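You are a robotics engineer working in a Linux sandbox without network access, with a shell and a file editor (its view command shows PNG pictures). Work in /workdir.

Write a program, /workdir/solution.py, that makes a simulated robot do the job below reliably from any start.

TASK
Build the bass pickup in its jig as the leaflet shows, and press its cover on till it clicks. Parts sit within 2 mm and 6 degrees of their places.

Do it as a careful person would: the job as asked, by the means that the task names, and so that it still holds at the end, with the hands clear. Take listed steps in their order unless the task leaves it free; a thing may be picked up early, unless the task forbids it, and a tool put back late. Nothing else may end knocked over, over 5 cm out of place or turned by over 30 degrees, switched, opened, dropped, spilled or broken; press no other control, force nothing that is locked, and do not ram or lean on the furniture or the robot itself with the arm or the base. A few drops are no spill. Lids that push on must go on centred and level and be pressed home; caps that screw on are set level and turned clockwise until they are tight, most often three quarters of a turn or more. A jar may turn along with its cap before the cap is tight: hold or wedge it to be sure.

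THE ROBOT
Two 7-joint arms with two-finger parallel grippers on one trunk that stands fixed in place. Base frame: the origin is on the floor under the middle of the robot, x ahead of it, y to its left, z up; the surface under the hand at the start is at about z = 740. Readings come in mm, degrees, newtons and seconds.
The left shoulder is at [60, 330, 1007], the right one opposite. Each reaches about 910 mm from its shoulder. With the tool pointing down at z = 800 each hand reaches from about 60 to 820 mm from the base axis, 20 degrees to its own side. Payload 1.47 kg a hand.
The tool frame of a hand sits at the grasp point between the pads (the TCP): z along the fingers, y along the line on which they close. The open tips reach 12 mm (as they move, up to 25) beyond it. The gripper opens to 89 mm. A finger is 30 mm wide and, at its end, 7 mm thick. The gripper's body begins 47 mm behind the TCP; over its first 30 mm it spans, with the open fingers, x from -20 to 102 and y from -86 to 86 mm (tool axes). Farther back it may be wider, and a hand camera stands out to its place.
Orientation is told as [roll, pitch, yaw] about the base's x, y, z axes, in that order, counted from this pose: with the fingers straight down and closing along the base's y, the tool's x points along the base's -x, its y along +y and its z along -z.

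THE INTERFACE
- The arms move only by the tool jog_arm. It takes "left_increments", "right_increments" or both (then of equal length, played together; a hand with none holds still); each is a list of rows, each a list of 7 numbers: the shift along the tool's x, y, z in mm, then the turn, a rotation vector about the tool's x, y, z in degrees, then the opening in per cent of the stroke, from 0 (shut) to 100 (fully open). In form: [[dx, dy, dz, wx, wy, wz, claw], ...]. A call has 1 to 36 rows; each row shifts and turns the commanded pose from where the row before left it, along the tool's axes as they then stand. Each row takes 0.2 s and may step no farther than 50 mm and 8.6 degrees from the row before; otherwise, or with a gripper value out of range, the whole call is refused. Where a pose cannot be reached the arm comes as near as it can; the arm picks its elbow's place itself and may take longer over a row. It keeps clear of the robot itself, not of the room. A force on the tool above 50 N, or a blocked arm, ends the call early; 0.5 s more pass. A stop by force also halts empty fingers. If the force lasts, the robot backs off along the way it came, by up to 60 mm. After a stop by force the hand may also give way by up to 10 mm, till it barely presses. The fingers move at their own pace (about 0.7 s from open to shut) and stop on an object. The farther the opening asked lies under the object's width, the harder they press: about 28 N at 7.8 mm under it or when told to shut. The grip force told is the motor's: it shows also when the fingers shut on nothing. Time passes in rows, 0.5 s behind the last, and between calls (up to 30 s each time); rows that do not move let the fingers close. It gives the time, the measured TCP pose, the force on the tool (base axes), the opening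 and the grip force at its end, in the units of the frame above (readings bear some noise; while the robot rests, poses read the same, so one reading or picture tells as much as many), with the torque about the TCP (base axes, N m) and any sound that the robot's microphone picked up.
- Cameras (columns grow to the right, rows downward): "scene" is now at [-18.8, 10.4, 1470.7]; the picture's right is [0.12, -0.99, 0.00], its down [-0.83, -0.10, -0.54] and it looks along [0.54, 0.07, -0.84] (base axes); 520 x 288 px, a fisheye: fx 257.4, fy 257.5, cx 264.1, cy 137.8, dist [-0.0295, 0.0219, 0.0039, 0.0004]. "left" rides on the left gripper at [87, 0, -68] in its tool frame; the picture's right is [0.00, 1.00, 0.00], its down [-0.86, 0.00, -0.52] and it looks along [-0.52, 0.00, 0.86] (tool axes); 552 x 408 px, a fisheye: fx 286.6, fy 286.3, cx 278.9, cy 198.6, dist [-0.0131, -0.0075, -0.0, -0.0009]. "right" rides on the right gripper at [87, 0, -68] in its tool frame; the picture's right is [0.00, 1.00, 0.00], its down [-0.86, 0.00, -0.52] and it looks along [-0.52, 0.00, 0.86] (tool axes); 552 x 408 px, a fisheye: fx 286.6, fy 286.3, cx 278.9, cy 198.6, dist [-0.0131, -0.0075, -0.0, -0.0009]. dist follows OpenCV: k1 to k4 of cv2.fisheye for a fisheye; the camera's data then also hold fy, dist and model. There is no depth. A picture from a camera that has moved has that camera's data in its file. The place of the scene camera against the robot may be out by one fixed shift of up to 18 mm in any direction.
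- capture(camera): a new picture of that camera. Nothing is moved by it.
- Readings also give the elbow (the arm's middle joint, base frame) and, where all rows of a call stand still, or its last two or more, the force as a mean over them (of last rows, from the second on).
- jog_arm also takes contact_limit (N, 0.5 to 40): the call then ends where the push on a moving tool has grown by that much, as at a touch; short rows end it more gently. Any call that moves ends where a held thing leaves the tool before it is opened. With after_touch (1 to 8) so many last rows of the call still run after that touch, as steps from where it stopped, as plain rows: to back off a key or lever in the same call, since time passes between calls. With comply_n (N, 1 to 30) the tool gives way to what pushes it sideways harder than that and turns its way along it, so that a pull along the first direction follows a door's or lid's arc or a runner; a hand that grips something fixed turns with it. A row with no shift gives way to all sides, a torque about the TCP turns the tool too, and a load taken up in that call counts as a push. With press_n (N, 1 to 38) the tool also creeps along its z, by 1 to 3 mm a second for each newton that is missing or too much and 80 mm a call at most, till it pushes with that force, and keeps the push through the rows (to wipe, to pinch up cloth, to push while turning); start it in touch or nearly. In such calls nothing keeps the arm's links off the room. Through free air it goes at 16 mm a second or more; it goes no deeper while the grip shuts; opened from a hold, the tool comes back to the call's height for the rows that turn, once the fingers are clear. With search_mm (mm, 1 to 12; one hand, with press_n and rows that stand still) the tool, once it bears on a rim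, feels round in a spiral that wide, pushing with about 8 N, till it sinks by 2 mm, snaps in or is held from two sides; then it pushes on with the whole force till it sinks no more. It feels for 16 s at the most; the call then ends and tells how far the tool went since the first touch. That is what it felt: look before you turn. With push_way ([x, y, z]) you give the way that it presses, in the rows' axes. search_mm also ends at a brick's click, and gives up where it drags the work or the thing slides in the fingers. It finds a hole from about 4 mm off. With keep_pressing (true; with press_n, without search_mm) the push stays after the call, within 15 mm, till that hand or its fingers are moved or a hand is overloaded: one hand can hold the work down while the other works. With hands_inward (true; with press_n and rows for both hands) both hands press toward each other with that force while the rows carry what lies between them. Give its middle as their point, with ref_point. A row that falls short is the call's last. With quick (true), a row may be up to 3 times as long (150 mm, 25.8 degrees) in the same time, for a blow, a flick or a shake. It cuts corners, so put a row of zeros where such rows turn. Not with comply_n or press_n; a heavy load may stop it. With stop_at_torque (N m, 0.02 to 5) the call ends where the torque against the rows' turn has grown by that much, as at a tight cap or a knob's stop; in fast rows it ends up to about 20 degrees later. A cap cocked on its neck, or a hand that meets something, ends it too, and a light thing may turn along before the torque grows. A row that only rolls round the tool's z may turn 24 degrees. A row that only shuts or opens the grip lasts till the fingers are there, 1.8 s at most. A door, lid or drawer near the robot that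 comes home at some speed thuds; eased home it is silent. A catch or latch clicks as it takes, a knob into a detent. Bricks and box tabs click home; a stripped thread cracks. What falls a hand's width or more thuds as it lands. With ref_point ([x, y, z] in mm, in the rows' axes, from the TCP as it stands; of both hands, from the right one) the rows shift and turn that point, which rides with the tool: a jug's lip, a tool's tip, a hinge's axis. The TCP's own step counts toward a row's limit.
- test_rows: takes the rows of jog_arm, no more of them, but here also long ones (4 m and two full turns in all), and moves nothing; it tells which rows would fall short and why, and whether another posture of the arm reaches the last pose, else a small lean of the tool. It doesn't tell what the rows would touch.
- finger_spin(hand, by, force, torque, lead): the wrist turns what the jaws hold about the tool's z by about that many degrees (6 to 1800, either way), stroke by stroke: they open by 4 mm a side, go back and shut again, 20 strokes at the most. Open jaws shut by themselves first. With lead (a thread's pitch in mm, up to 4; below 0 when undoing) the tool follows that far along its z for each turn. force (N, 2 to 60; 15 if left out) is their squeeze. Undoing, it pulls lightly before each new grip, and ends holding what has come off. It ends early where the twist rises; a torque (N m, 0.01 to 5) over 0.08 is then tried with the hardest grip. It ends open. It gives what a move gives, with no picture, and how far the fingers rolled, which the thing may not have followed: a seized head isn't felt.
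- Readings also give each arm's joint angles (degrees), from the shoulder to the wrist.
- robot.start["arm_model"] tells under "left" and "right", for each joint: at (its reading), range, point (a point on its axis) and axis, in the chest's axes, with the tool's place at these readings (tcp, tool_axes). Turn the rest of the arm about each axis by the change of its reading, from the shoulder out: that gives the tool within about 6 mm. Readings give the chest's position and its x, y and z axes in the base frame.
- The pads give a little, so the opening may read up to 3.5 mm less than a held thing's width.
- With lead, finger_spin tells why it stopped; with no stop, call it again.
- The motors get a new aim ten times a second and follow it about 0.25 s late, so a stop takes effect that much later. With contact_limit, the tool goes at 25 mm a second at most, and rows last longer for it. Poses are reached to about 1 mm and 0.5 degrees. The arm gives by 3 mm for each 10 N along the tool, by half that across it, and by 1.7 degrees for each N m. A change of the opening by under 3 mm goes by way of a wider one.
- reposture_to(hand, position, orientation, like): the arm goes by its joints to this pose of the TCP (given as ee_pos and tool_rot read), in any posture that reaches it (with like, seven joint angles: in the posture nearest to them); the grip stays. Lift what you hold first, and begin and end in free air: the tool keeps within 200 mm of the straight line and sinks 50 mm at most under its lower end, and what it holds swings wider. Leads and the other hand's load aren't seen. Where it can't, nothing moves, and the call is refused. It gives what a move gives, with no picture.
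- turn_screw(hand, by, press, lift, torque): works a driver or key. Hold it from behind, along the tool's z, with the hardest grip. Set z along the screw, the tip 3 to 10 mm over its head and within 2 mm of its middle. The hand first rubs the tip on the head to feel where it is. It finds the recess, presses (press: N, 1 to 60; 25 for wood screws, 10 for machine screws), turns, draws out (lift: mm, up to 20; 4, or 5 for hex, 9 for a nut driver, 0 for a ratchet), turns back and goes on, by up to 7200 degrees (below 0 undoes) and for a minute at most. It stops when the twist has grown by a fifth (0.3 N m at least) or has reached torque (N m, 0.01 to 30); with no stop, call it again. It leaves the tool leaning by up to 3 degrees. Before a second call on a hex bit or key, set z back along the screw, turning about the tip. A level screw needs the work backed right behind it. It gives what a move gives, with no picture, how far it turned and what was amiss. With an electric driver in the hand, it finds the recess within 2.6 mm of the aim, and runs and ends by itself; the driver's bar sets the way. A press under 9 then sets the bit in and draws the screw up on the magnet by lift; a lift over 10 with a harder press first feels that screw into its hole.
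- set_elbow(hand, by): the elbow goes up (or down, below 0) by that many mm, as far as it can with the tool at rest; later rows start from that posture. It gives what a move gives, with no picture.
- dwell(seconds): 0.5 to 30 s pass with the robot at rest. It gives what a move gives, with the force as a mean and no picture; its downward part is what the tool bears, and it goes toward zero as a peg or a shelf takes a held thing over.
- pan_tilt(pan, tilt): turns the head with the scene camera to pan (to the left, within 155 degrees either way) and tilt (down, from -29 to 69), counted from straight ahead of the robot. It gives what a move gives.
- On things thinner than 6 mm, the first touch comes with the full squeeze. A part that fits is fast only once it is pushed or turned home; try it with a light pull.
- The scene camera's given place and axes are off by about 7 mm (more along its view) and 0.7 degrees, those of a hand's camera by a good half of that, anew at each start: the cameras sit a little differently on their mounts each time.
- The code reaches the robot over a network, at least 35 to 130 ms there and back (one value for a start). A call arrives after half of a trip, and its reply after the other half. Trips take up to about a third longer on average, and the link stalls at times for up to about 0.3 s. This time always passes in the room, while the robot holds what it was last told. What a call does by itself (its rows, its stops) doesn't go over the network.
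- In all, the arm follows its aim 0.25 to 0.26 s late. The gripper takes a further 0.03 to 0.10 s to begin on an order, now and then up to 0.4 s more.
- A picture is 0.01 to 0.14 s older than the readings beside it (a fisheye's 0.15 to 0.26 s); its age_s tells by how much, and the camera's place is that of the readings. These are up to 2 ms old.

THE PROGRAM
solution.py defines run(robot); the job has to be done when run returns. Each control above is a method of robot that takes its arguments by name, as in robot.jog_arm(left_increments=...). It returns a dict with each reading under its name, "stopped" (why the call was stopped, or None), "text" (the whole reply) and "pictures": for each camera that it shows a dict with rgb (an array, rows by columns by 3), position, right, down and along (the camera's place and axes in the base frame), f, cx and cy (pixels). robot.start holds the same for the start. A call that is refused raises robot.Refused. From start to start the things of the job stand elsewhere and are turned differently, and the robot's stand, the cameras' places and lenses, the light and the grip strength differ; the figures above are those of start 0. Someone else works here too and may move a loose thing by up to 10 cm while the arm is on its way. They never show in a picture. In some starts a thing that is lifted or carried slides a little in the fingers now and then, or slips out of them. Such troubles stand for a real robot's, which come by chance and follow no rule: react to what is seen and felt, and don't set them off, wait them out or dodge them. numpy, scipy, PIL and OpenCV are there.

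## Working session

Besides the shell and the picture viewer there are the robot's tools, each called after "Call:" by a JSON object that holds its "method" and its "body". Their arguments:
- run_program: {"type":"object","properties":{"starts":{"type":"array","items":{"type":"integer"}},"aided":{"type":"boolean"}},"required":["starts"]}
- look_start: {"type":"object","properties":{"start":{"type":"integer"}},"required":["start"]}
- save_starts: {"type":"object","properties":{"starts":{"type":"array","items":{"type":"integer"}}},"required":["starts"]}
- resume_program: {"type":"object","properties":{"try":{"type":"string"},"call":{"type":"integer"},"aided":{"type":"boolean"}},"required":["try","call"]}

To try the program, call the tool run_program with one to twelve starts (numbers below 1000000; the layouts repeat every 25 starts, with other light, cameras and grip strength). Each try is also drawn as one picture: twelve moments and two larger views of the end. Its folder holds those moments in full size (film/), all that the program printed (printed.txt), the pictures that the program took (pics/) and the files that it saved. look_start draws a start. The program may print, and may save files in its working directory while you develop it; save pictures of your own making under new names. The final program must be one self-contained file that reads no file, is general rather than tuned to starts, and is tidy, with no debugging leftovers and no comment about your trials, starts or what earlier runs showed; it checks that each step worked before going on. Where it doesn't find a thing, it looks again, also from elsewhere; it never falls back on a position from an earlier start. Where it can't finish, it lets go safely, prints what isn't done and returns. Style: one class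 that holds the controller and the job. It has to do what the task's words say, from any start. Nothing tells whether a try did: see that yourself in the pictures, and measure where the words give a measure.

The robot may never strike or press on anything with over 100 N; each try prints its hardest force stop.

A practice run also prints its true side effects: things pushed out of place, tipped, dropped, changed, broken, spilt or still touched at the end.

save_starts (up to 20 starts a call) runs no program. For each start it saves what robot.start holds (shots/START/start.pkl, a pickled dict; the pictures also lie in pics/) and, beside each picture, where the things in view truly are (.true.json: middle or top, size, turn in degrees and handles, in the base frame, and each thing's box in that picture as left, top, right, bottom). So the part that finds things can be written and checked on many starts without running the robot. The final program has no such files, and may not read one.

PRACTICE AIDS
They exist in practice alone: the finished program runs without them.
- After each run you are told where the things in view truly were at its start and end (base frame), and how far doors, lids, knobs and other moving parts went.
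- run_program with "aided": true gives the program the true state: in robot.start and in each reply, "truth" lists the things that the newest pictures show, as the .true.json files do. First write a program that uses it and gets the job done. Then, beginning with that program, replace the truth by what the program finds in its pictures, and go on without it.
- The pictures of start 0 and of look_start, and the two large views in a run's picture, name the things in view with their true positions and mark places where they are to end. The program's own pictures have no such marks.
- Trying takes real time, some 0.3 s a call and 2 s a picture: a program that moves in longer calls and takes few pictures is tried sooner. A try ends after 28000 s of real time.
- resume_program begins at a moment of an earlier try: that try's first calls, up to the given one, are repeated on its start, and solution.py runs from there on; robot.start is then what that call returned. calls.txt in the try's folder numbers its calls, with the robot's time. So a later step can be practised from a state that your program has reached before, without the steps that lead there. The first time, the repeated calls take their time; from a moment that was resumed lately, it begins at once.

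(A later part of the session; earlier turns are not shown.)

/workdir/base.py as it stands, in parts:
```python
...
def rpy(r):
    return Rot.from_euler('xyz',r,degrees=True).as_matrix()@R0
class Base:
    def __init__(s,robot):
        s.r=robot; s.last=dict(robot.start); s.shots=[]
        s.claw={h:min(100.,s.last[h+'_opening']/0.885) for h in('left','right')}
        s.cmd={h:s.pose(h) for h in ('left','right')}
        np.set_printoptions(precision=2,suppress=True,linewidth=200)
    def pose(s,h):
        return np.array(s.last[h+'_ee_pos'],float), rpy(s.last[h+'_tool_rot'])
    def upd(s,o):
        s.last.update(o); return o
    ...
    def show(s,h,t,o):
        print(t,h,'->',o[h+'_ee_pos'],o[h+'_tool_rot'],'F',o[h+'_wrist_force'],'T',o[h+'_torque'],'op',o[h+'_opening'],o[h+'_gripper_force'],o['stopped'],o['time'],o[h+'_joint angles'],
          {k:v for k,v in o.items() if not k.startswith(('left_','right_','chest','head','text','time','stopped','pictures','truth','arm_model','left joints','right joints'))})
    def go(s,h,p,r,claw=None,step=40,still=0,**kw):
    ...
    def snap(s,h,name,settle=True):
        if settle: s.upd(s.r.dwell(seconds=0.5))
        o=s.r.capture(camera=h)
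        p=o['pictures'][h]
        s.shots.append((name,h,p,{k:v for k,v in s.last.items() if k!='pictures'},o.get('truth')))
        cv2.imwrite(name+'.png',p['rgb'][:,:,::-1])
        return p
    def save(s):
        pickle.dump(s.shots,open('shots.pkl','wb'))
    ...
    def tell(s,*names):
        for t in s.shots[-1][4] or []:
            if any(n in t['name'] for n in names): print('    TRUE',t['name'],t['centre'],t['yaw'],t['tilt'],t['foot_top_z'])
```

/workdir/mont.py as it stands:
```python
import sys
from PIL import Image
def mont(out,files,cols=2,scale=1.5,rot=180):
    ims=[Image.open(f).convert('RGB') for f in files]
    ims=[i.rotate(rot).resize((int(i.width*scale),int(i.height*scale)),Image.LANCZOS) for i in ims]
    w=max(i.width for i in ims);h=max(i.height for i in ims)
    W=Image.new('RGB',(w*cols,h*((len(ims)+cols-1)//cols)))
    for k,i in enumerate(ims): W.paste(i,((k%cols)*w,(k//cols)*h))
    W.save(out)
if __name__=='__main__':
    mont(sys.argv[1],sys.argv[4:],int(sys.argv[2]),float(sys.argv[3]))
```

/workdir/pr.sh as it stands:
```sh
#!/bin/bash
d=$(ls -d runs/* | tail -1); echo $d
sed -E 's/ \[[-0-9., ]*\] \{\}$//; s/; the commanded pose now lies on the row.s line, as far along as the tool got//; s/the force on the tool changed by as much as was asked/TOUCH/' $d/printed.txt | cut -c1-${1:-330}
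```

View /workdir/v/m.png

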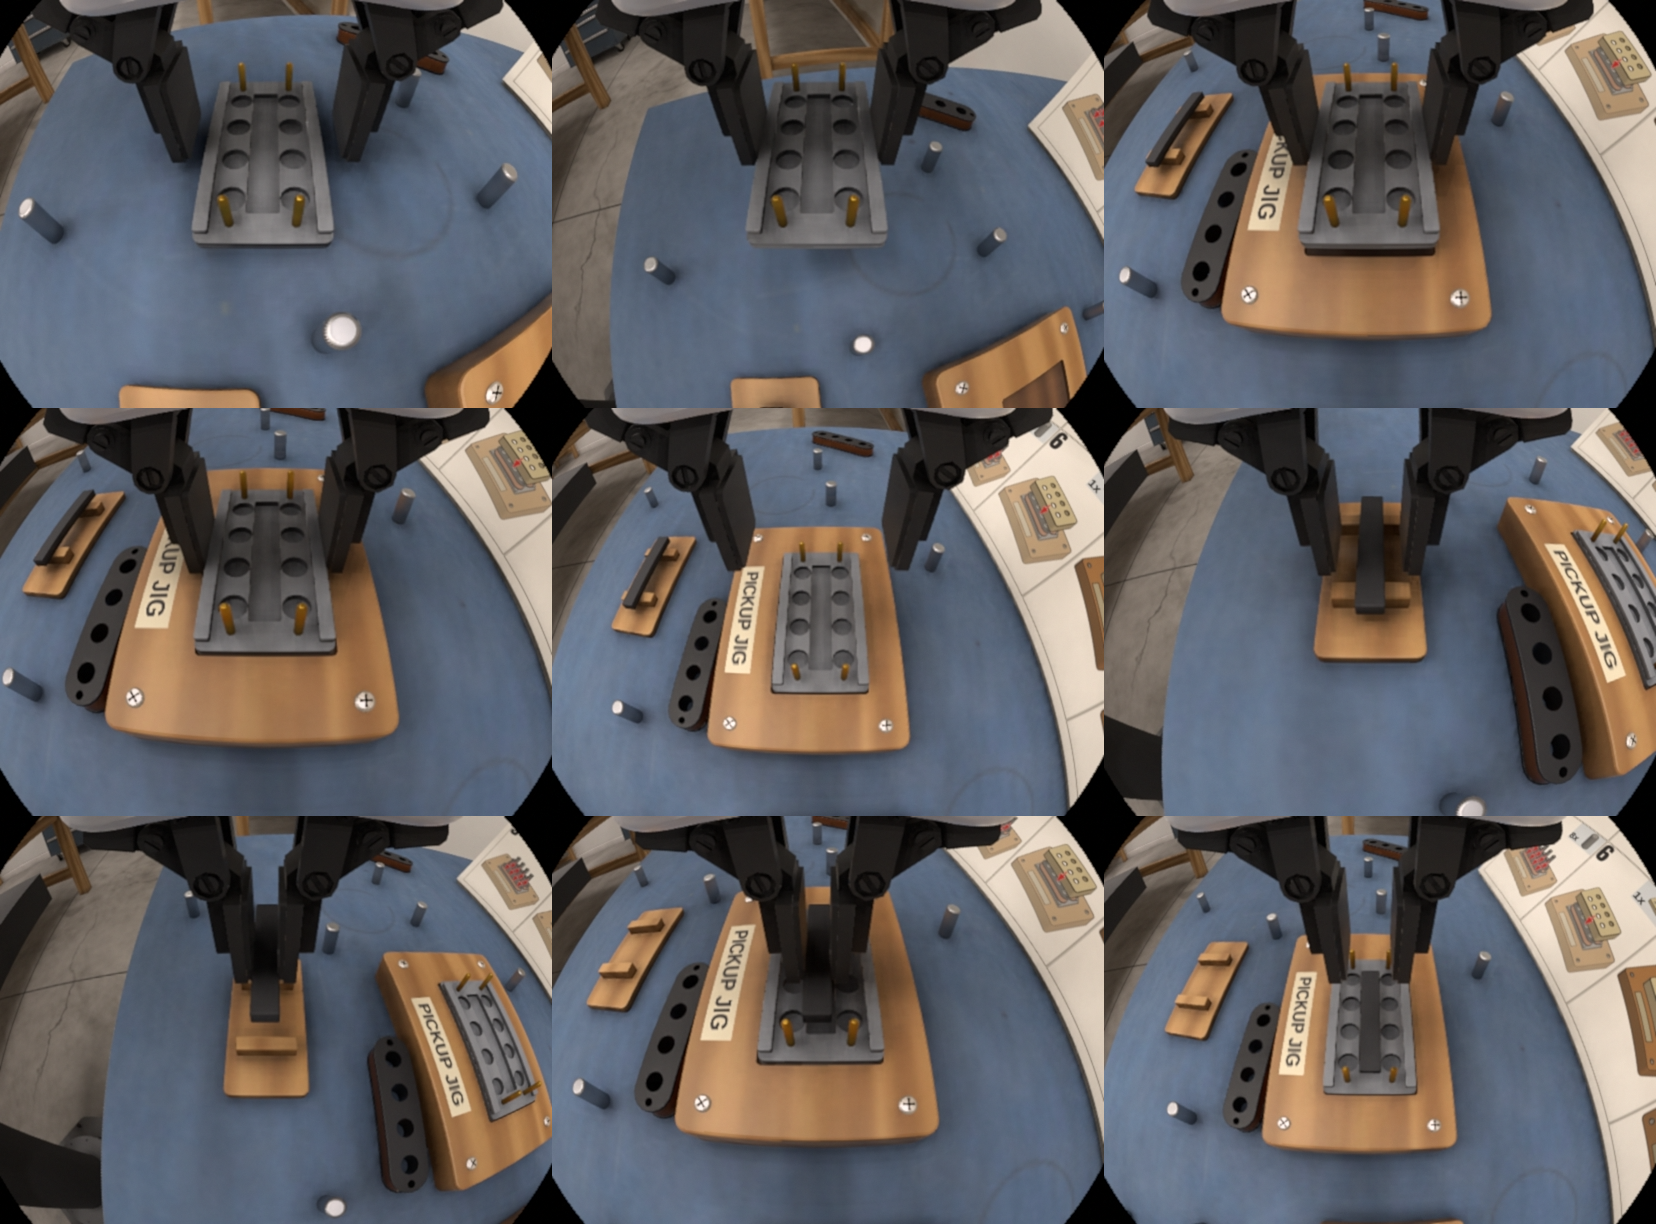

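```bash
cd /workdir && sed -n '/^def run/,$p' runs/005_start0/solution.py; cut -c1-150 runs/005_start0/printed.txt | head -130
```

```text
def run(robot):
    np.set_printoptions(precision=2,suppress=True,linewidth=200)
    b=Base(robot)
    b.go('right',[400,-300,1000],[0,0,0])
    h='left'
    cmd=np.array([600,100,850.])
    b.go(h,cmd,[0,0,0])
    def mv(rows,**kw):
        nonlocal cmd
        o=b.upd(robot.jog_arm(left_increments=[[-r[0],r[1],-r[2],0,0,0,100] for r in rows],**kw))
        cmd=cmd+np.sum(rows,0)
        e=np.array(o[h+'_ee_pos'])-cmd
        o2=robot.dwell(seconds=0.5)
        print(len(rows),np.sum(rows,0),kw,'err',e,np.array(o2[h+'_ee_pos'])-cmd,o2[h+'_tool_rot'])
    for i in range(12): mv([[0,0.1,0]])
    for i in range(12): mv([[0.1,0,0]])
    for i in range(12): mv([[0,0,0.1]])
    for i in range(10): mv([[0,0,-1]])
    for i in range(6): mv([[0,0,2]])
    for i in range(6): mv([[0,0,-1]]*5)
    for i in range(6): mv([[0,0,1]]*5,contact_limit=3)
    for i in range(6): mv([[0,0,-.25]]*20)
    for i in range(6): mv([[0,0,5]],contact_limit=3)
    for i in range(6): mv([[0,0,-1]]*5,comply_n=3)
    for i in range(10): mv([[0,(-1)**i*0.5,0]])
    for i in range(10): mv([[0,1,0],[0,-1,0]])
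    for i in range(6): mv([[0,0,0]])
go right [ 400 -300 1000] -> [398.5, -299.7, 1001.9] [0.2, -0.1, 0.1] [0.0, -0.2, -0.4] 88.8 None 1.8 []
go left [600. 100. 850.] -> [598.6, 99.8, 849.3] [0.1, 0.1, 0.1] [-0.6, -0.4, -0.7] 89.0 None 4.5 []
1 [0.  0.1 0. ] {} err [-0.4 -1.  -0.5] [-0.4 -1.  -0.6] [0.0, 0.0, 0.0]
1 [0.  0.1 0. ] {} err [-0.5  0.1 -0.3] [-0.5  0.  -0.3] [0.0, 0.0, 0.0]
1 [0.  0.1 0. ] {} err [-0.5 -0.1 -0.3] [-0.5 -0.1 -0.3] [0.0, 0.0, 0.0]
1 [0.  0.1 0. ] {} err [ 0.2  0.1 -0.5] [ 0.1  0.  -0.3] [0.0, 0.0, 0.0]
1 [0.  0.1 0. ] {} err [ 0.1 -0.1 -0.3] [ 0.1 -0.1 -0.3] [0.0, 0.0, 0.0]
1 [0.  0.1 0. ] {} err [ 0.1 -0.2 -0.3] [ 0.1 -0.2 -0.3] [0.0, 0.0, 0.0]
1 [0.  0.1 0. ] {} err [ 0.1 -0.3 -0.3] [ 0.1 -0.3 -0.3] [0.0, 0.0, 0.0]
1 [0.  0.1 0. ] {} err [-0.2  0.7 -0.3] [-0.2  0.6 -0.3] [0.0, 0.0, 0.0]
1 [0.  0.1 0. ] {} err [-0.2  0.5 -0.3] [-0.2  0.5 -0.3] [0.0, 0.0, 0.0]
1 [0.  0.1 0. ] {} err [-0.2  0.4 -0.3] [-0.2  0.4 -0.3] [0.0, 0.0, 0.0]
1 [0.  0.1 0. ] {} err [-0.2  0.3 -0.3] [-0.2  0.3 -0.3] [0.0, 0.0, 0.0]
1 [0.  0.1 0. ] {} err [-0.1  0.2  0.9] [-0.2  0.2  0.8] [0.0, 0.0, 0.0]
1 [0.1 0.  0. ] {} err [-0.3  0.2  0.8] [-0.2  0.1 -0.3] [0.0, 0.0, 0.0]
1 [0.1 0.  0. ] {} err [-0.3  0.  -0.1] [-0.3  0.  -0.2] [0.0, 0.0, 0.0]
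1 [0.1 0.  0. ] {} err [-0.4  0.  -0.2] [-0.4  0.  -0.2] [0.0, 0.0, 0.0]
1 [0.1 0.  0. ] {} err [-0.5  0.  -0.2] [-0.5  0.  -0.2] [0.0, 0.0, 0.0]
1 [0.1 0.  0. ] {} err [-0.6  0.  -0.2] [-0.6  0.  -0.2] [0.0, 0.0, 0.0]
1 [0.1 0.  0. ] {} err [-0.7  0.  -0.2] [-0.7  0.  -0.2] [0.0, 0.0, 0.0]
1 [0.1 0.  0. ] {} err [-0.8  0.  -0.2] [-0.8  0.  -0.2] [0.0, 0.0, 0.0]
1 [0.1 0.  0. ] {} err [-0.   0.1 -0.5] [-0.1  0.2 -0.4] [0.0, 0.0, 0.0]
1 [0.1 0.  0. ] {} err [-0.2  0.2 -0.5] [-0.2  0.2 -0.5] [0.0, 0.0, 0.0]
1 [0.1 0.  0. ] {} err [-0.3  0.2 -0.5] [-0.3  0.2 -0.4] [0.0, 0.0, 0.0]
1 [0.1 0.  0. ] {} err [-0.4  0.2 -0.5] [-0.4  0.2 -0.4] [0.0, 0.0, 0.0]
1 [0.1 0.  0. ] {} err [-0.5  0.2 -0.5] [-0.5  0.2 -0.5] [0.0, 0.0, 0.0]
1 [0.  0.  0.1] {} err [-0.5  0.2 -0.6] [-0.5  0.2 -0.6] [0.0, 0.0, 0.0]
1 [0.  0.  0.1] {} err [-0.1  0.1  0.8] [-0.2  0.1  0.6] [0.0, 0.0, 0.0]
1 [0.  0.  0.1] {} err [-0.2  0.1  0.6] [-0.2  0.1  0.6] [0.0, 0.0, 0.0]
1 [0.  0.  0.1] {} err [-0.2  0.1  0.5] [-0.2  0.1  0.5] [0.0, 0.0, 0.0]
1 [0.  0.  0.1] {} err [-0.2  0.1  0.3] [-0.2  0.1  0.3] [0.0, 0.0, 0.0]
1 [0.  0.  0.1] {} err [-0.2  0.1  0.3] [-0.2  0.1  0.3] [0.0, 0.0, 0.0]
1 [0.  0.  0.1] {} err [-0.1  0.1  0.2] [-0.1  0.1  0.2] [0.0, 0.0, 0.0]
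1 [0.  0.  0.1] {} err [-0.2  0.1  0.1] [-0.2  0.1  0.1] [0.0, 0.0, 0.0]
1 [0.  0.  0.1] {} err [-0.2  0.1 -0.1] [-0.2  0.1 -0. ] [0.0, 0.0, 0.0]
1 [0.  0.  0.1] {} err [-0.2  0.1 -0.2] [-0.1  0.1 -0.1] [0.0, 0.0, 0.0]
1 [0.  0.  0.1] {} err [-0.2  0.1 -0.2] [-0.2  0.1 -0.3] [0.0, 0.0, 0.0]
1 [0.  0.  0.1] {} err [-0.1 -0.6 -0.5] [-0.1 -0.6 -0.4] [0.0, 0.0, 0.0]
1 [ 0  0 -1] {} err [-0.3  0.5 -0.3] [-0.3  0.4 -0.2] [0.0, 0.0, 0.0]
1 [ 0  0 -1] {} err [-0.3  0.4  0.8] [-0.3  0.4  0.8] [0.0, 0.0, 0.0]
1 [ 0  0 -1] {} err [-0.1  0.3  0.6] [-0.1  0.3  0.7] [0.0, 0.0, 0.0]
1 [ 0  0 -1] {} err [-0.1  0.1  0.7] [-0.1  0.1  0.9] [0.0, 0.0, 0.0]
1 [ 0  0 -1] {} err [-0.3  0.2  0.5] [-0.3  0.2  0.7] [0.0, 0.0, 0.0]
1 [ 0  0 -1] {} err [-0.1  0.4  0.4] [-0.2  0.3 -0.4] [0.0, 0.0, 0.0]
1 [ 0  0 -1] {} err [-0.2  0.1 -0.2] [-0.2  0.2 -0.3] [0.0, 0.0, 0.0]
1 [ 0  0 -1] {} err [-0.2  0.2  0.7] [-0.2  0.2  0.7] [0.0, 0.0, 0.0]
1 [ 0  0 -1] {} err [-1.   0.2  0.2] [-0.7  0.5  0.2] [0.0, 0.0, 0.0]
1 [ 0  0 -1] {} err [-0.8  0.1 -0.5] [-0.7  0.  -0.3] [0.0, 0.0, 0.0]
1 [0 0 2] {} err [-0.6  0.2 -0.1] [-0.7  0.2 -0.3] [0.0, 0.0, 0.0]
1 [0 0 2] {} err [-0.7  0.2  0.3] [-0.8  0.2 -0.1] [0.0, 0.0, 0.0]
1 [0 0 2] {} err [-0.4 -0.2 -0.4] [-0.5 -0.1 -0.6] [0.0, 0.0, 0.0]
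1 [0 0 2] {} err [-0.4 -0.4 -0.2] [-0.5 -0.3 -0.6] [0.0, 0.0, 0.0]
1 [0 0 2] {} err [-0.   0.7 -0.7] [-0.2  0.7 -0.8] [0.0, 0.0, 0.0]
1 [0 0 2] {} err [-0.1  0.7 -0.6] [-0.1  0.7 -0.9] [0.0, 0.0, 0.0]
5 [ 0  0 -5] {} err [-0.5  0.  -0.3] [-0.5  0.  -0.2] [0.0, 0.0, 0.0]
5 [ 0  0 -5] {} err [-0.5 -0.1 -0.5] [-0.4 -0.3 -0.2] [0.0, 0.0, 0.0]
5 [ 0  0 -5] {} err [-0.1  0.   0.5] [-0.1 -0.1  0.7] [0.0, 0.0, 0.0]
5 [ 0  0 -5] {} err [0.3 0.7 0.9] [0.2 0.7 0.7] [0.0, 0.0, 0.0]
5 [ 0  0 -5] {} err [-0.3 -0.3 -0.2] [-0.2 -0.4  0.1] [0.0, 0.0, 0.0]
5 [ 0  0 -5] {} err [-0.3 -0.4  0.3] [-0.2 -0.5  0.6] [0.0, 0.0, 0.0]
5 [0 0 5] {'contact_limit': 3} err [0.6 0.5 0.1] [ 0.5  0.4 -0.1] [0.0, 0.0, 0.0]
5 [0 0 5] {'contact_limit': 3} err [-0.3  0.6  0.1] [-0.3  0.6 -0. ] [0.0, 0.0, 0.0]
5 [0 0 5] {'contact_limit': 3} err [-0.3 -0.3 -0. ] [-0.3 -0.4 -0. ] [0.0, 0.0, 0.0]
5 [0 0 5] {'contact_limit': 3} err [-0.5 -0.1  0.6] [-0.6  0.   0.2] [0.0, 0.0, 0.0]
5 [0 0 5] {'contact_limit': 3} err [0.2 0.6 0.3] [-0.   0.6 -0. ] [0.0, 0.0, 0.0]
5 [0 0 5] {'contact_limit': 3} err [0.1 0.  0.2] [ 0.2 -0.1  0.2] [0.0, 0.0, 0.0]
20 [ 0.  0. -5.] {} err [-0.2 -0.4  0.8] [-0.1 -0.4  0.9] [0.0, 0.0, 0.0]
20 [ 0.  0. -5.] {} err [-0.1  0.   1.7] [-0.1 -0.1  1.8] [0.0, 0.0, 0.0]
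20 [ 0.  0. -5.] {} err [-0.1  0.   2.4] [-0.   0.   2.6] [0.0, 0.0, 0.0]
20 [ 0.  0. -5.] {} err [-0.2  0.   4.5] [-0.2  0.   4.5] [0.0, 0.0, 0.0]
20 [ 0.  0. -5.] {} err [0.1 0.5 5. ] [0.1 0.5 5.1] [0.0, 0.0, 0.0]
20 [ 0.  0. -5.] {} err [-0.2  0.3  5.8] [-0.2  0.3  5.9] [0.0, 0.0, 0.0]
1 [0 0 5] {'contact_limit': 3} err [-0.5  0.3  5.4] [-0.1  0.3  5.4] [0.0, 0.0, 0.0]
1 [0 0 5] {'contact_limit': 3} err [-0.6 -0.8  6.4] [-0.5 -0.2  6.2] [0.0, 0.0, 0.0]
1 [0 0 5] {'contact_limit': 3} err [0.7 0.  6.2] [ 0.5 -0.1  6. ] [0.0, 0.0, 0.0]
1 [0 0 5] {'contact_limit': 3} err [0.1 0.  6.1] [0.3 0.  6.1] [0.0, 0.0, 0.0]
1 [0 0 5] {'contact_limit': 3} err [-0.   0.1  6.6] [-0.   0.3  6.3] [0.0, 0.0, 0.0]
1 [0 0 5] {'contact_limit': 3} err [-0.1 -0.4  6.3] [-0.  -0.3  6.3] [0.0, 0.0, 0.0]
5 [ 0  0 -5] {'comply_n': 3} err [ 0.2 -0.1  6.1] [ 0.3 -0.3  6.4] [0.0, 0.0, 0.0]
5 [ 0  0 -5] {'comply_n': 3} err [-0.  -0.8  5.4] [ 0.1 -0.8  5.8] [0.0, 0.0, 0.0]
5 [ 0  0 -5] {'comply_n': 3} err [ 0.1 -0.3  5.9] [ 0.1 -0.3  6.1] [0.0, 0.0, 0.0]
5 [ 0  0 -5] {'comply_n': 3} err [-0.2 -0.2  6.2] [-0.2 -0.2  6.2] [0.0, 0.0, 0.0]
5 [ 0  0 -5] {'comply_n': 3} err [-0.1 -0.7  6.3] [-0.  -0.7  6.6] [0.0, 0.0, 0.0]
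5 [ 0  0 -5] {'comply_n': 3} err [ 0.1 -0.8  6.1] [ 0.1 -0.8  6.4] [0.0, 0.0, 0.0]
1 [0.  0.5 0. ] {} err [-0.  -0.3  6.2] [-0.  -0.5  6.1] [0.0, 0.0, 0.0]
1 [ 0.  -0.5  0. ] {} err [ 0.1 -0.8  6.2] [ 0.1 -0.8  6.2] [0.0, 0.0, 0.0]
1 [0.  0.5 0. ] {} err [ 0.2 -0.3  6.3] [ 0.2 -0.4  6.2] [0.0, 0.0, 0.0]
1 [ 0.  -0.5  0. ] {} err [0.2 0.1 6.2] [0.2 0.1 6.2] [0.0, 0.0, 0.0]
1 [0.  0.5 0. ] {} err [ 0.2 -0.4  6.2] [ 0.2 -0.4  6.2] [0.0, 0.0, 0.0]
1 [ 0.  -0.5  0. ] {} err [0.2 0.1 6.2] [0.2 0.1 6.2] [0.0, 0.0, 0.0]
1 [0.  0.5 0. ] {} err [ 0.2 -0.4  6.2] [ 0.2 -0.4  6.2] [0.0, 0.0, 0.0]
1 [ 0.  -0.5  0. ] {} err [0.2 0.1 6.2] [0.2 0.1 6.2] [0.0, 0.0, 0.0]
1 [0.  0.5 0. ] {} err [ 0.2 -0.4  6.2] [ 0.2 -0.4  6.3] [0.0, 0.0, 0.0]
1 [ 0.  -0.5  0. ] {} err [0.2 0.1 6.2] [0.2 0.1 6.2] [0.0, 0.0, 0.0]
2 [0 0 0] {} err [0.2 0.1 6.2] [0.2 0.1 6.2] [0.0, 0.0, 0.0]
2 [0 0 0] {} err [0.2 0.1 6.2] [0.2 0.1 6.2] [0.0, 0.0, 0.0]
2 [0 0 0] {} err [-0.8 -1.1  6.1] [-0.8 -1.   6.1] [0.0, 0.0, 0.0]
2 [0 0 0] {} err [-0.7 -1.   6.1] [-0.7 -1.   6. ] [0.0, 0.0, 0.0]
2 [0 0 0] {} err [-0.3 -0.5  5.9] [-0.3 -0.5  5.8] [0.0, 0.0, 0.0]
2 [0 0 0] {} err [-0.4 -0.1  5.9] [-0.4 -0.1  5.7] [0.0, 0.0, 0.0]
2 [0 0 0] {} err [-0.4  0.   5.8] [-0.3 -0.1  5.8] [0.0, 0.0, 0.0]
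2 [0 0 0] {} err [-0.1  0.1  6.8] [-0.2  0.1  6.7] [0.0, 0.0, 0.0]
2 [0 0 0] {} err [-0.4  0.1  5.9] [-0.4  0.1  6. ] [0.0, 0.0, 0.0]
2 [0 0 0] {} err [-0.2 -1.   6. ] [-0.2 -1.   5.9] [0.0, 0.0, 0.0]
1 [0 0 0] {} err [-0.2 -1.   5.9] [-0.2 -1.   5.9] [0.0, 0.0, 0.0]
1 [0 0 0] {} err [-0.2 -1.   5.9] [-0.2 -1.   5.9] [0.0, 0.0, 0.0]
1 [0 0 0] {} err [-0.2 -1.   5.9] [-0.2 -1.   5.9] [0.0, 0.0, 0.0]
1 [0 0 0] {} err [-0.2 -1.   5.9] [-0.2 -1.   5.9] [0.0, 0.0, 0.0]
1 [0 0 0] {} err [-0.2 -1.   5.9] [-0.2 -1.   5.9] [0.0, 0.0, 0.0]
1 [0 0 0] {} err [-0.2 -1.   5.9] [-0.2 -1.   5.9] [0.0, 0.0, 0.0]
```

```bash
cd /workdir && cat > base2.py <<'E'
def tip(o): return 12.3+np.sqrt(55**2-(o/2-9.03)**2)-42.04
def skew(v): return np.cross(np.eye(3),v)
NOISE=np.diag([.5**2]*3+[np.radians(.2)**2]*3)
class K(Base):
    def __init__(s,robot):
        super().__init__(robot); s.P={h:NOISE.copy() for h in('left','right')}; s.quiet=False
    def show(s,h,t,o):
        ex={k:v for k,v in o.items() if not k.startswith(('left_','right_','chest','head','text','time','stopped','pictures','truth','arm_model','left joints','right joints'))}
        print(t,o[h+'_ee_pos'],o[h+'_tool_rot'],'e',s.pose(h)[0]-s.cmd[h][0],'F',o[h+'_wrist_force'],'op',o[h+'_opening'],o[h+'_gripper_force'],(o['stopped'] or '').replace('the force on the tool changed by as much as was asked; the commanded pose now lies on the row\'s line, as far along as the tool got','TOUCH'),o['time'],ex or '')
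    def fuse(s,h):
        p,R=s.cmd[h];q,Q=s.pose(h)
        z=np.r_[q-p,Rot.from_matrix(Q@R.T).as_rotvec()]
        G=s.P[h]@np.linalg.inv(s.P[h]+NOISE);d=G@z
        s.P[h]=(np.eye(6)-G)@s.P[h];s.cmd[h]=(p+d[:3],Rot.from_rotvec(d[3:]).as_matrix()@R)
    def go(s,h,p,r=None,claw=None,step=40,still=1,**kw):
        R=s.cmd[h][1] if r is None else rpy(r) if np.ndim(r)==1 else r
        p0=s.cmd[h][0]
        rows,c=s.rows(h,np.array(p,float),R,claw,step)
        rows+=[[0,0,0,0,0,0,float(s.claw[h])]]*still
        for i in range(0,len(rows),36):
            o=s.upd(s.r.jog_arm(**{h+'_increments':rows[i:i+36]},**kw))
            if o['stopped']: break
        F=np.eye(6);F[:3,3:]=-skew(c[0]-p0);s.P[h]=F@s.P[h]@F.T+NOISE*1e-3
        if o['stopped'] and 'row\'s line' in o['stopped']:
            u=(c[0]-p0)/np.linalg.norm(c[0]-p0);s.cmd[h]=(p0+u*(u@(s.pose(h)[0]-p0)),c[1]);s.P[h][:3,:3]+=np.outer(u,u)*.25
        elif o['stopped'] or any('out of reach' in k for k in o) or 'press_n' in kw or 'comply_n' in kw:
            s.cmd[h]=s.pose(h);s.P[h]=NOISE*.3
        else:
            s.cmd[h]=c
            if np.linalg.norm(o[h+'_wrist_force'])<3: s.fuse(h)
        s.show(h,'go %s %s'%(np.round(p,1),kw or ''),o)
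        return o
    def swing(s,h,p,r):
        super().swing(h,p,r);s.P[h]=NOISE.copy()
    def rel(s,h,d,claw=None,**kw): return s.go(h,s.cmd[h][0]+d,None,claw,**kw)
    def grip(s,h,c): return s.rel(h,[0,0,0],c,still=2)
    def up(s,h,d): return s.rel(h,[0,0,d])
    def down(s,h,d,lim=4,step=1.): return s.rel(h,[0,0,-d],step=step,still=0,contact_limit=lim)
E
cat base.py base2.py > solution.py; cat >> solution.py <<'E'
def pick(b,h,c,yaw,z,w,op,name):
    b.go(h,[c[0],c[1],850],[0,0,yaw],claw=op)
    b.go(h,[c[0],c[1],z+tip(w)+20],[0,0,yaw])
    b.go(h,[c[0],c[1],z+tip(w)],[0,0,yaw])
    b.grip(h,max(0,(w-9)/.885));p,R=b.pose(h);off=R.T@(np.array([c[0],c[1],740])-p);off[1]=0
    b.up(h,50);b.snap(h,name+'a');return off
def run(robot):
    b=K(robot)
    b.swing('left',[400,400,1000],[0,0,180])
    b.swing('right',[400,-300,1000],[0,0,180])
    h='left';R=rpy([0,0,90])
    def place(off,c,z,d,name,op,what,search=True,lim=4):
        t=np.array([c[0],c[1],z])-R@off
        b.go(h,t+[0,0,35],R);b.go(h,t+[0,0,4],R);b.snap(h,name+'b');b.tell(what)
        o=b.down(h,4+d,lim);print('   DEPTH',t[2]-b.pose(h)[0][2]);b.snap(h,name+'c');b.tell(what)
        if search and t[2]-b.pose(h)[0][2]<2:
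            b.rel(h,[0,0,0],still=2,press_n=8,search_mm=3);b.snap(h,name+'d');b.tell(what)
        b.grip(h,op);b.up(h,40);b.snap(h,name+'e');b.tell(what)
    off=pick(b,h,[588,238.5],78,743.6,48,68,'p');place(off,[675,60],762,4,'p',60,'base')
    off=pick(b,h,[541,103],84,756.5,11,30,'b');off[2]-=14;place(off,[675,60],764,3,'b',18,'bar')
    off=pick(b,h,[699.3,322],147,748,22,45,'c');place(off,[686.5,60],780,14,'c',32,'coil')
    # drag the second coil
    b.go(h,[603,36,850],[0,0,85],claw=3);b.go(h,[603,36,784]);b.down(h,10,3)
    b.rel(h,[-15,0,0],step=3,press_n=6);b.up(h,40);b.snap(h,'d');b.tell('coil')
    t=min([t for t in b.shots[-1][4] if 'coil' in t['name']],key=lambda t:t['centre'][2])
    off=pick(b,h,t['centre'],t['yaw']%180,748.5,22,38,'e');place(off,[663.5,60],780,8,'e',30,'coil')
    b.save()
E
```

```text
(no output)
```

Call:
{"method": "run_program", "body": {"starts": [0], "aided": true}}

```text
start 0: the program ran to its end; ended at 99 s after 81 calls; force stops 1, the hardest at 50 N; side effects: none; picture: runs/010_start0/film.png
truly, at the start (base frame, mm): pickup baseplate middle [588.0, 239.0, 750.0], turned -102.0 degrees; ferrite bar middle [541.0, 103.0, 757.0], turned -96.0 degrees; wound coil middle [603.0, 36.0, 746.0], turned -95.0 degrees; wound coil middle [699.0, 322.0, 746.0], turned 147.0 degrees; pole piece middle [491.0, 215.0, 752.0], turned 129.0 degrees; pole piece middle [683.0, 192.0, 752.0], turned 156.0 degrees; pole piece middle [575.0, -75.0, 752.0], turned 37.0 degrees; pole piece middle [759.0, 116.0, 752.0], turned -86.0 degrees; pole piece middle [503.0, -90.0, 752.0], turned 81.0 degrees; pole piece middle [670.0, 261.0, 752.0], turned 5.0 degrees; pole piece middle [558.0, -3.0, 752.0],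 turned 38.0 degrees; pole piece middle [592.0, 159.0, 752.0], turned 64.0 degrees; pickup cover middle [531.0, -176.0, 750.0], turned 173.0 degrees; magnet rest middle [541.0, 103.0, 747.0], turned -96.0 degrees; pole holder middle [685.0, -130.0, 747.0], turned -90.0 degrees
truly, at the end (base frame, mm): pickup baseplate middle [675.0, 60.0, 769.0], turned -90.0 degrees; ferrite bar middle [674.0, 61.0, 764.0], turned -90.0 degrees; wound coil middle [592.0, 35.0, 746.0], turned -96.0 degrees; wound coil middle [686.0, 60.0, 773.0], turned 90.0 degrees; pole piece middle [491.0, 215.0, 752.0], turned 129.0 degrees; pole piece middle [683.0, 192.0, 752.0], turned 156.0 degrees; pole piece middle [575.0, -75.0, 752.0], turned 37.0 degrees; pole piece middle [759.0, 116.0, 752.0], turned -86.0 degrees; pole piece middle [503.0, -90.0, 752.0], turned 81.0 degrees; pole piece middle [670.0, 261.0, 752.0], turned 5.0 degrees; pole piece middle [558.0, -3.0, 752.0], turned 38.0 degrees; pole piece middle [592.0, 159.0, 752.0], turned 64.0 degrees; pickup cover middle [531.0, -176.0, 750.0], turned 173.0 degrees; magnet rest middle [541.0, 103.0, 747.0], turned -96.0 degrees; pole holder middle [685.0, -130.0, 747.0], turned -90.0 degrees; leaflet middle [923.0, 93.0, 873.0], turned -84.0 degrees
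p 0.0 5.3  77.2 
go [590.4  35.5 817.3]  [590.3, 35.5, 796.4] [-0.2, 0.1, 85.2] e [0. 0. 0.] F [1.1, 0.5, 2.1] op 2.1 0.1 stopped in row 2 (left hand): the held thing left the tool; the commanded pose is now the measured one 78.1 
    TRUE wound coil [592.0, 35.0, 746.0] -96.0 0 [740.0, 753.0]
    TRUE wound coil [686.0, 60.0, 773.0] 90.0 0 [767.0, 780.0]
go [592.  35. 850.]  [590.6, 35.7, 846.2] [0.2, 0.0, 84.2] e [-1.1   0.5  -2.92] F [-0.1, 0.2, -0.3] op 33.9 0.0  81.2 
go [592.   35.  793.7]  [591.2, 35.1, 792.2] [0.2, 0.0, 84.2] e [-0.62  0.11 -1.24] F [0.8, -0.6, -0.4] op 33.9 0.0  83.1 
go [592.   35.  773.7]  [591.1, 35.5, 778.8] [0.1, -0.1, 84.2] e [0. 0. 0.] F [-0.2, 0.1, -0.1] op 33.9 0.1 stopped in row 2 (left hand): the force on the tool passed its limit at 50 N (the readings are from after the stop); the commanded pose is now the measured one 84.1 {'stops so far': '1, the hardest at 50 N'}
go [591.1  35.5 778.8]  [591.2, 35.4, 778.9] [0.1, -0.1, 84.2] e [ 0.08 -0.08  0.08] F [-0.7, 0.9, -0.5] op 12.6 0.0  85.5 {'stops so far': '1, the hardest at 50 N'}
go [591.1  35.5 828.8]  [591.8, 34.9, 828.4] [0.1, 0.0, 84.2] e [ 0.55 -0.48 -0.34] F [0.7, 0.5, 0.7] op 12.6 0.0  86.7 {'stops so far': '1, the hardest at 50 N'}
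go [663.5  60.4 853.9]  [664.7, 60.5, 853.4] [0.1, 0.0, 90.1] e [ 0.99  0.11 -0.34] F [-0.6, -0.1, 0.7] op 12.6 0.0  89.2 {'stops so far': '1, the hardest at 50 N'}
go [663.5  60.4 822.9]  [663.7, 59.7, 823.2] [0.1, 0.0, 90.1] e [ 0.19 -0.59  0.23] F [-0.1, 0.5, 0.4] op 12.6 0.1  90.4 {'stops so far': '1, the hardest at 50 N'}
    TRUE wound coil [592.0, 35.0, 746.0] -96.0 0 [740.0, 753.0]
    TRUE wound coil [686.0, 60.0, 773.0] 90.0 0 [767.0, 780.0]
go [663.5  60.3 811. ] {'contact_limit': 4} [663.8, 59.8, 811.5] [0.1, -0.1, 90.1] e [ 0.25 -0.43  0.47] F [0.4, -0.2, 0.7] op 12.6 0.0  94.5 {'stops so far': '1, the hardest at 50 N'}
   DEPTH 7.397868383129662
    TRUE wound coil [592.0, 35.0, 746.0] -96.0 0 [740.0, 753.0]
    TRUE wound coil [686.0, 60.0, 773.0] 90.0 0 [767.0, 780.0]
go [663.6  60.2 811. ]  [663.9, 59.8, 811.7] [0.1, -0.1, 90.1] e [ 0.31 -0.38  0.59] F [-0.2, 0.1, -0.4] op 26.8 0.2  97.1 {'stops so far': '1, the hardest at 50 N'}
go [663.6  60.2 851.1]  [664.0, 59.6, 851.1] [0.1, -0.1, 90.1] e [ 0.37 -0.5   0.  ] F [-0.9, -0.5, 0.0] op 26.8 0.0  98.2 {'stops so far': '1, the hardest at 50 N'}
    TRUE wound coil [592.0, 35.0, 746.0] -96.0 0 [740.0, 753.0]
    TRUE wound coil [686.0, 60.0, 773.0] 90.0 0 [767.0, 780.0]
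```

```bash
cd /workdir && ./pr.sh 300; python mont.py v/m.png 3 1 runs/010_start0/{ca,cb,cc,ce,d,ea,eb,ec,ee}.png
```

```text
runs/010_start0
swing [-11.64 -25.11   0.   135.7   -0.    69.4  -11.64] 0.0 [399.8, 400.1, 999.5] [0.2, 0.0, -179.9] e [0. 0. 0.] F [-0.3, -0.3, 0.8] op 89.0 0.1  3.5 
swing [  5.05 -26.31   0.   136.63  -0.    69.68   5.06] 0.0 [399.7, -299.9, 999.4] [-0.2, 0.0, -179.9] e [0. 0. 0.] F [-0.8, 0.3, -0.8] op 88.8 0.2  7.3 
go [588.  238.5 850. ]  [587.0, 239.6, 849.5] [0.4, -0.3, 78.1] e [-0.34  0.24  0.24] F [0.2, -0.3, 0.7] op 61.0 0.0  11.0 
go [588.  238.5 786.8]  [588.4, 237.8, 788.1] [-0.3, -0.1, 78.1] e [ 0.09 -0.38  0.72] F [-0.5, -0.9, 0.4] op 61.0 0.2  12.2 
go [588.  238.5 766.8]  [588.6, 238.6, 767.3] [0.0, 0.0, 78.1] e [0.4  0.1  0.36] F [0.8, 0.6, 0.7] op 61.0 0.0  13.2 
go [588.2 238.5 766.9]  [588.7, 238.5, 767.4] [0.0, -0.1, 78.1] e [ 0.38 -0.01  0.36] F [0.4, 0.5, -0.5] op 47.6 27.4  15.1 
go [588.3 238.5 817. ]  [589.1, 236.9, 816.5] [0.0, -0.1, 78.1] e [ 0.68 -1.33 -0.44] F [-0.1, 0.5, -1.7] op 47.6 27.6  16.3 
go [675.   60.2 824.4]  [675.0, 60.3, 825.9] [-0.4, -0.1, 89.6] e [0.07 0.16 1.02] F [-0.2, -0.8, 0.1] op 47.6 28.2  19.4 
go [675.   60.2 793.4]  [676.1, 61.5, 794.1] [0.1, -0.1, 89.6] e [0.9  1.07 0.6 ] F [-0.5, 0.0, -0.1] op 47.6 27.3  20.5 
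    TRUE pickup baseplate [676.0, 62.0, 777.0] -90.0 0 [767.0, 788.0]
go [675.2  60.4 785.5] {'contact_limit': 4} [674.8, 59.8, 786.5] [0.0, -0.1, 89.7] e [-0.28 -0.49  0.84] F [-0.3, 0.5, 1.9] op 47.6 27.8  23.8 
   DEPTH 2.899706341614319
    TRUE pickup baseplate [675.0, 60.0, 769.0] -90.0 0 [759.0, 780.0]
go [675.1  60.3 785.7]  [673.9, 59.6, 784.4] [0.0, -0.1, 89.7] e [-0.95 -0.58 -1.05] F [0.5, 0.5, -0.2] op 53.6 0.0  26.4 
go [674.9  60.2 825.5]  [675.9, 61.1, 823.8] [-0.1, -0.1, 89.7] e [ 0.94  0.82 -1.44] F [0.0, -0.9, -0.1] op 53.6 0.0  27.5 
    TRUE pickup baseplate [675.0, 60.0, 770.0] -90.0 0 [759.0, 780.0]
go [541 103 850]  [541.1, 104.3, 851.9] [0.0, -0.1, 84.2] e [0.07 1.14 1.65] F [0.1, -0.1, -0.6] op 26.2 0.0  30.4 
go [541.  103.  801.6]  [539.9, 103.1, 804.1] [0.0, -0.1, 83.7] e [-0.98  0.11  2.2 ] F [-0.9, 0.1, 0.0] op 26.2 0.1  31.6 
go [541.  103.  781.6]  [541.0, 103.2, 782.6] [0.0, -0.1, 83.7] e [0.04 0.19 0.83] F [-0.4, -0.1, 0.3] op 26.2 0.0  32.6 
go [541.  103.  781.8]  [541.0, 103.3, 782.7] [0.0, -0.1, 83.7] e [0.05 0.26 0.86] F [-0.2, -0.4, 0.7] op 11.0 23.0  34.0 
go [540.9 103.  831.8]  [540.2, 102.4, 830.9] [0.1, -0.1, 83.7] e [-0.73 -0.61 -0.86] F [0.4, 0.1, -0.1] op 11.0 23.0  35.1 
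go [675.   60.4 827.7]  [674.3, 59.8, 825.9] [0.1, -0.1, 89.8] e [-0.59 -0.53 -1.59] F [0.0, -0.5, -0.2] op 11.0 23.3  37.9 
go [675.   60.4 796.7]  [675.8, 60.4, 795.6] [0.1, -0.1, 89.9] e [ 0.79  0.05 -1.  ] F [0.7, 0.2, 0.9] op 10.5 22.8  39.0 
    TRUE ferrite bar [676.0, 61.0, 770.0] -90.0 0 [767.0, 773.0]
go [675.   60.4 789.6] {'contact_limit': 4} [675.0, 60.3, 789.6] [0.1, -0.1, 89.9] e [-0.01 -0.05  0.01] F [-0.1, 0.1, 1.4] op 10.5 22.7  42.2 
   DEPTH 3.099414527722388
    TRUE ferrite bar [675.0, 61.0, 764.0] -90.0 0 [761.0, 767.0]
go [675.   60.3 789.6]  [674.6, 60.5, 789.5] [0.1, -0.1, 89.9] e [-0.38  0.15 -0.07] F [0.2, -0.4, 0.8] op 16.5 0.0  45.6 
go [675.   60.4 829.6]  [672.9, 59.9, 829.4] [0.1, -0.1, 89.9] e [-1.94 -0.38 -0.16] F [0.7, -0.1, -0.3] op 16.5 0.0  46.7 
    TRUE ferrite bar [674.0, 61.0, 764.0] -90.0 0 [761.0, 767.0]
go [699.3 322.  850. ]  [700.8, 322.1, 849.2] [0.0, -0.1, 147.1] e [ 1.37  0.14 -0.66] F [-0.7, 0.4, -0.9] op 40.4 0.0  50.4 
go [699.3 322.  793.2]  [700.0, 321.2, 792.3] [0.0, -0.1, 147.0] e [ 0.63 -0.7  -0.84] F [0.8, -0.1, 0.0] op 40.4 0.1  51.6 
go [699.3 322.  773.2]  [700.3, 321.3, 771.5] [0.0, -0.1, 147.1] e [ 0.92 -0.59 -1.55] F [-0.7, 0.3, 0.0] op 40.4 0.0  52.6 
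go [699.4 321.9 773.1]  [700.3, 321.2, 772.0] [0.0, -0.1, 147.1] e [ 0.85 -0.64 -0.95] F [0.6, 0.8, 0.2] op 22.0 22.1  54.0 
go [699.5 321.8 823. ]  [698.5, 322.7, 824.6] [-0.1, -0.1, 147.1] e [-0.88  0.79  1.49] F [-0.2, 0.5, -1.1] op 22.0 22.4  55.1 
go [686.5  58.8 847. ]  [685.7, 56.5, 846.3] [0.1, -0.1, 90.4] e [-0.72 -2.16 -0.65] F [0.5, 0.7, 0.1] op 22.0 22.9  58.9 
go [686.5  58.8 816. ]  [686.5, 58.2, 816.9] [-0.1, 0.0, 89.9] e [-0.   -0.54  0.88] F [0.5, 0.3, 0.2] op 22.0 22.7  60.0 
    TRUE wound coil [603.0, 36.0, 746.0] -95.0 0 [740.0, 753.0]
    TRUE wound coil [686.0, 59.0, 791.0] 90.0 0 [784.0, 797.0]
go [686.5  58.7 798. ] {'contact_limit': 4} [686.2, 58.4, 798.9] [-0.1, -0.1, 89.9] e [-0.28 -0.32  0.82] F [-0.1, -0.1, 1.1] op 22.0 22.0  65.4 
   DEPTH 13.102175087811474
    TRUE wound coil [603.0, 36.0, 746.0] -95.0 0 [740.0, 753.0]
    TRUE wound coil [686.0, 60.0, 773.0] 90.0 0 [767.0, 780.0]
go [686.5  58.7 798.1]  [686.0, 58.4, 797.9] [-0.1, -0.1, 89.9] e [-0.44 -0.31 -0.16] F [-0.6, 0.4, 0.4] op 28.3 0.0  67.9 
go [686.4  58.7 838.1]  [686.1, 58.6, 838.2] [-0.1, -0.1, 89.9] e [-0.32 -0.1   0.13] F [-0.4, 0.7, -0.1] op 28.3 0.0  69.1 
    TRUE wound coil [603.0, 36.0, 746.0] -95.0 0 [740.0, 753.0]
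    TRUE wound coil [686.0, 60.0, 773.0] 90.0 0 [767.0, 780.0]
go [603  36 850]  [603.2, 36.1, 850.1] [-0.1, 0.0, 85.4] e [0.17 0.11 0.13] F [0.6, 1.1, -0.2] op 3.1 0.1  71.6 
go [603  36 784]  [603.6, 36.2, 783.7] [0.0, -0.1, 85.4] e [ 0.52  0.2  -0.25] F [1.3, -0.9, 0.2] op 3.1 0.1  72.8 
go [603.1  36.  773.9] {'contact_limit': 3} [603.5, 36.1, 777.5] [0.0, 0.0, 85.4] e [0.42 0.1  0.  ] F [-0.9, 0.1, 0.0] op 2.2 0.0 stopped in row 8 (left hand): TOUCH 74.9 
go [588.1  36.  777.5] {'press_n': 6} [590.4, 35.5, 777.3] [-0.4, -0.1, 85.2] e [0. 0. 0.] F [1.2, 0.3, 5.2] op 0.0 5.3  77.2 
go [590.4  35.5 817.3]  [590.3, 35.5, 796.4] [-0.2, 0.1, 85.2] e [0. 0. 0.] F [1.1, 0.5, 2.1] op 2.1 0.1 stopped in row 2 (left hand): the held thing left the tool; the commanded pose is now the measured one 78.1 
    TRUE wound coil [592.0, 35.0, 746.0] -96.0 0 [740.0, 753.0]
    TRUE wound coil [686.0, 60.0, 773.0] 90.0 0 [767.0, 780.0]
go [592.  35. 850.]  [590.6, 35.7, 846.2] [0.2, 0.0, 84.2] e [-1.1   0.5  -2.92] F [-0.1, 0.2, -0.3] op 33.9 0.0  81.2 
go [592.   35.  793.7]  [591.2, 35.1, 792.2] [0.2, 0.0, 84.2] e [-0.62  0.11 -1.24] F [0.8, -0.6, -0.4] op 33.9 0.0  83.1 
go [592.   35.  773.7]  [591.1, 35.5, 778.8] [0.1, -0.1, 84.2] e [0. 0. 0.] F [-0.2, 0.1, -0.1] op 33.9 0.1 stopped in row 2 (left hand): the force on the tool passed its limit at 50 N (the readings are from after the stop); the commanded pose is now the measured one 84.1 {'stops so far': '1, the ha
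go [591.1  35.5 778.8]  [591.2, 35.4, 778.9] [0.1, -0.1, 84.2] e [ 0.08 -0.08  0.08] F [-0.7, 0.9, -0.5] op 12.6 0.0  85.5 {'stops so far': '1, the hardest at 50 N'}
go [591.1  35.5 828.8]  [591.8, 34.9, 828.4] [0.1, 0.0, 84.2] e [ 0.55 -0.48 -0.34] F [0.7, 0.5, 0.7] op 12.6 0.0  86.7 {'stops so far': '1, the hardest at 50 N'}
go [663.5  60.4 853.9]  [664.7, 60.5, 853.4] [0.1, 0.0, 90.1] e [ 0.99  0.11 -0.34] F [-0.6, -0.1, 0.7] op 12.6 0.0  89.2 {'stops so far': '1, the hardest at 50 N'}
go [663.5  60.4 822.9]  [663.7, 59.7, 823.2] [0.1, 0.0, 90.1] e [ 0.19 -0.59  0.23] F [-0.1, 0.5, 0.4] op 12.6 0.1  90.4 {'stops so far': '1, the hardest at 50 N'}
    TRUE wound coil [592.0, 35.0, 746.0] -96.0 0 [740.0, 753.0]
    TRUE wound coil [686.0, 60.0, 773.0] 90.0 0 [767.0, 780.0]
go [663.5  60.3 811. ] {'contact_limit': 4} [663.8, 59.8, 811.5] [0.1, -0.1, 90.1] e [ 0.25 -0.43  0.47] F [0.4, -0.2, 0.7] op 12.6 0.0  94.5 {'stops so far': '1, the hardest at 50 N'}
   DEPTH 7.397868383129662
    TRUE wound coil [592.0, 35.0, 746.0] -96.0 0 [740.0, 753.0]
    TRUE wound coil [686.0, 60.0, 773.0] 90.0 0 [767.0, 780.0]
go [663.6  60.2 811. ]  [663.9, 59.8, 811.7] [0.1, -0.1, 90.1] e [ 0.31 -0.38  0.59] F [-0.2, 0.1, -0.4] op 26.8 0.2  97.1 {'stops so far': '1, the hardest at 50 N'}
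go [663.6  60.2 851.1]  [664.0, 59.6, 851.1] [0.1, -0.1, 90.1] e [ 0.37 -0.5   0.  ] F [-0.9, -0.5, 0.0] op 26.8 0.0  98.2 {'stops so far': '1, the hardest at 50 N'}
    TRUE wound coil [592.0, 35.0, 746.0] -96.0 0 [740.0, 753.0]
    TRUE wound coil [686.0, 60.0, 773.0] 90.0 0 [767.0, 780.0]
```

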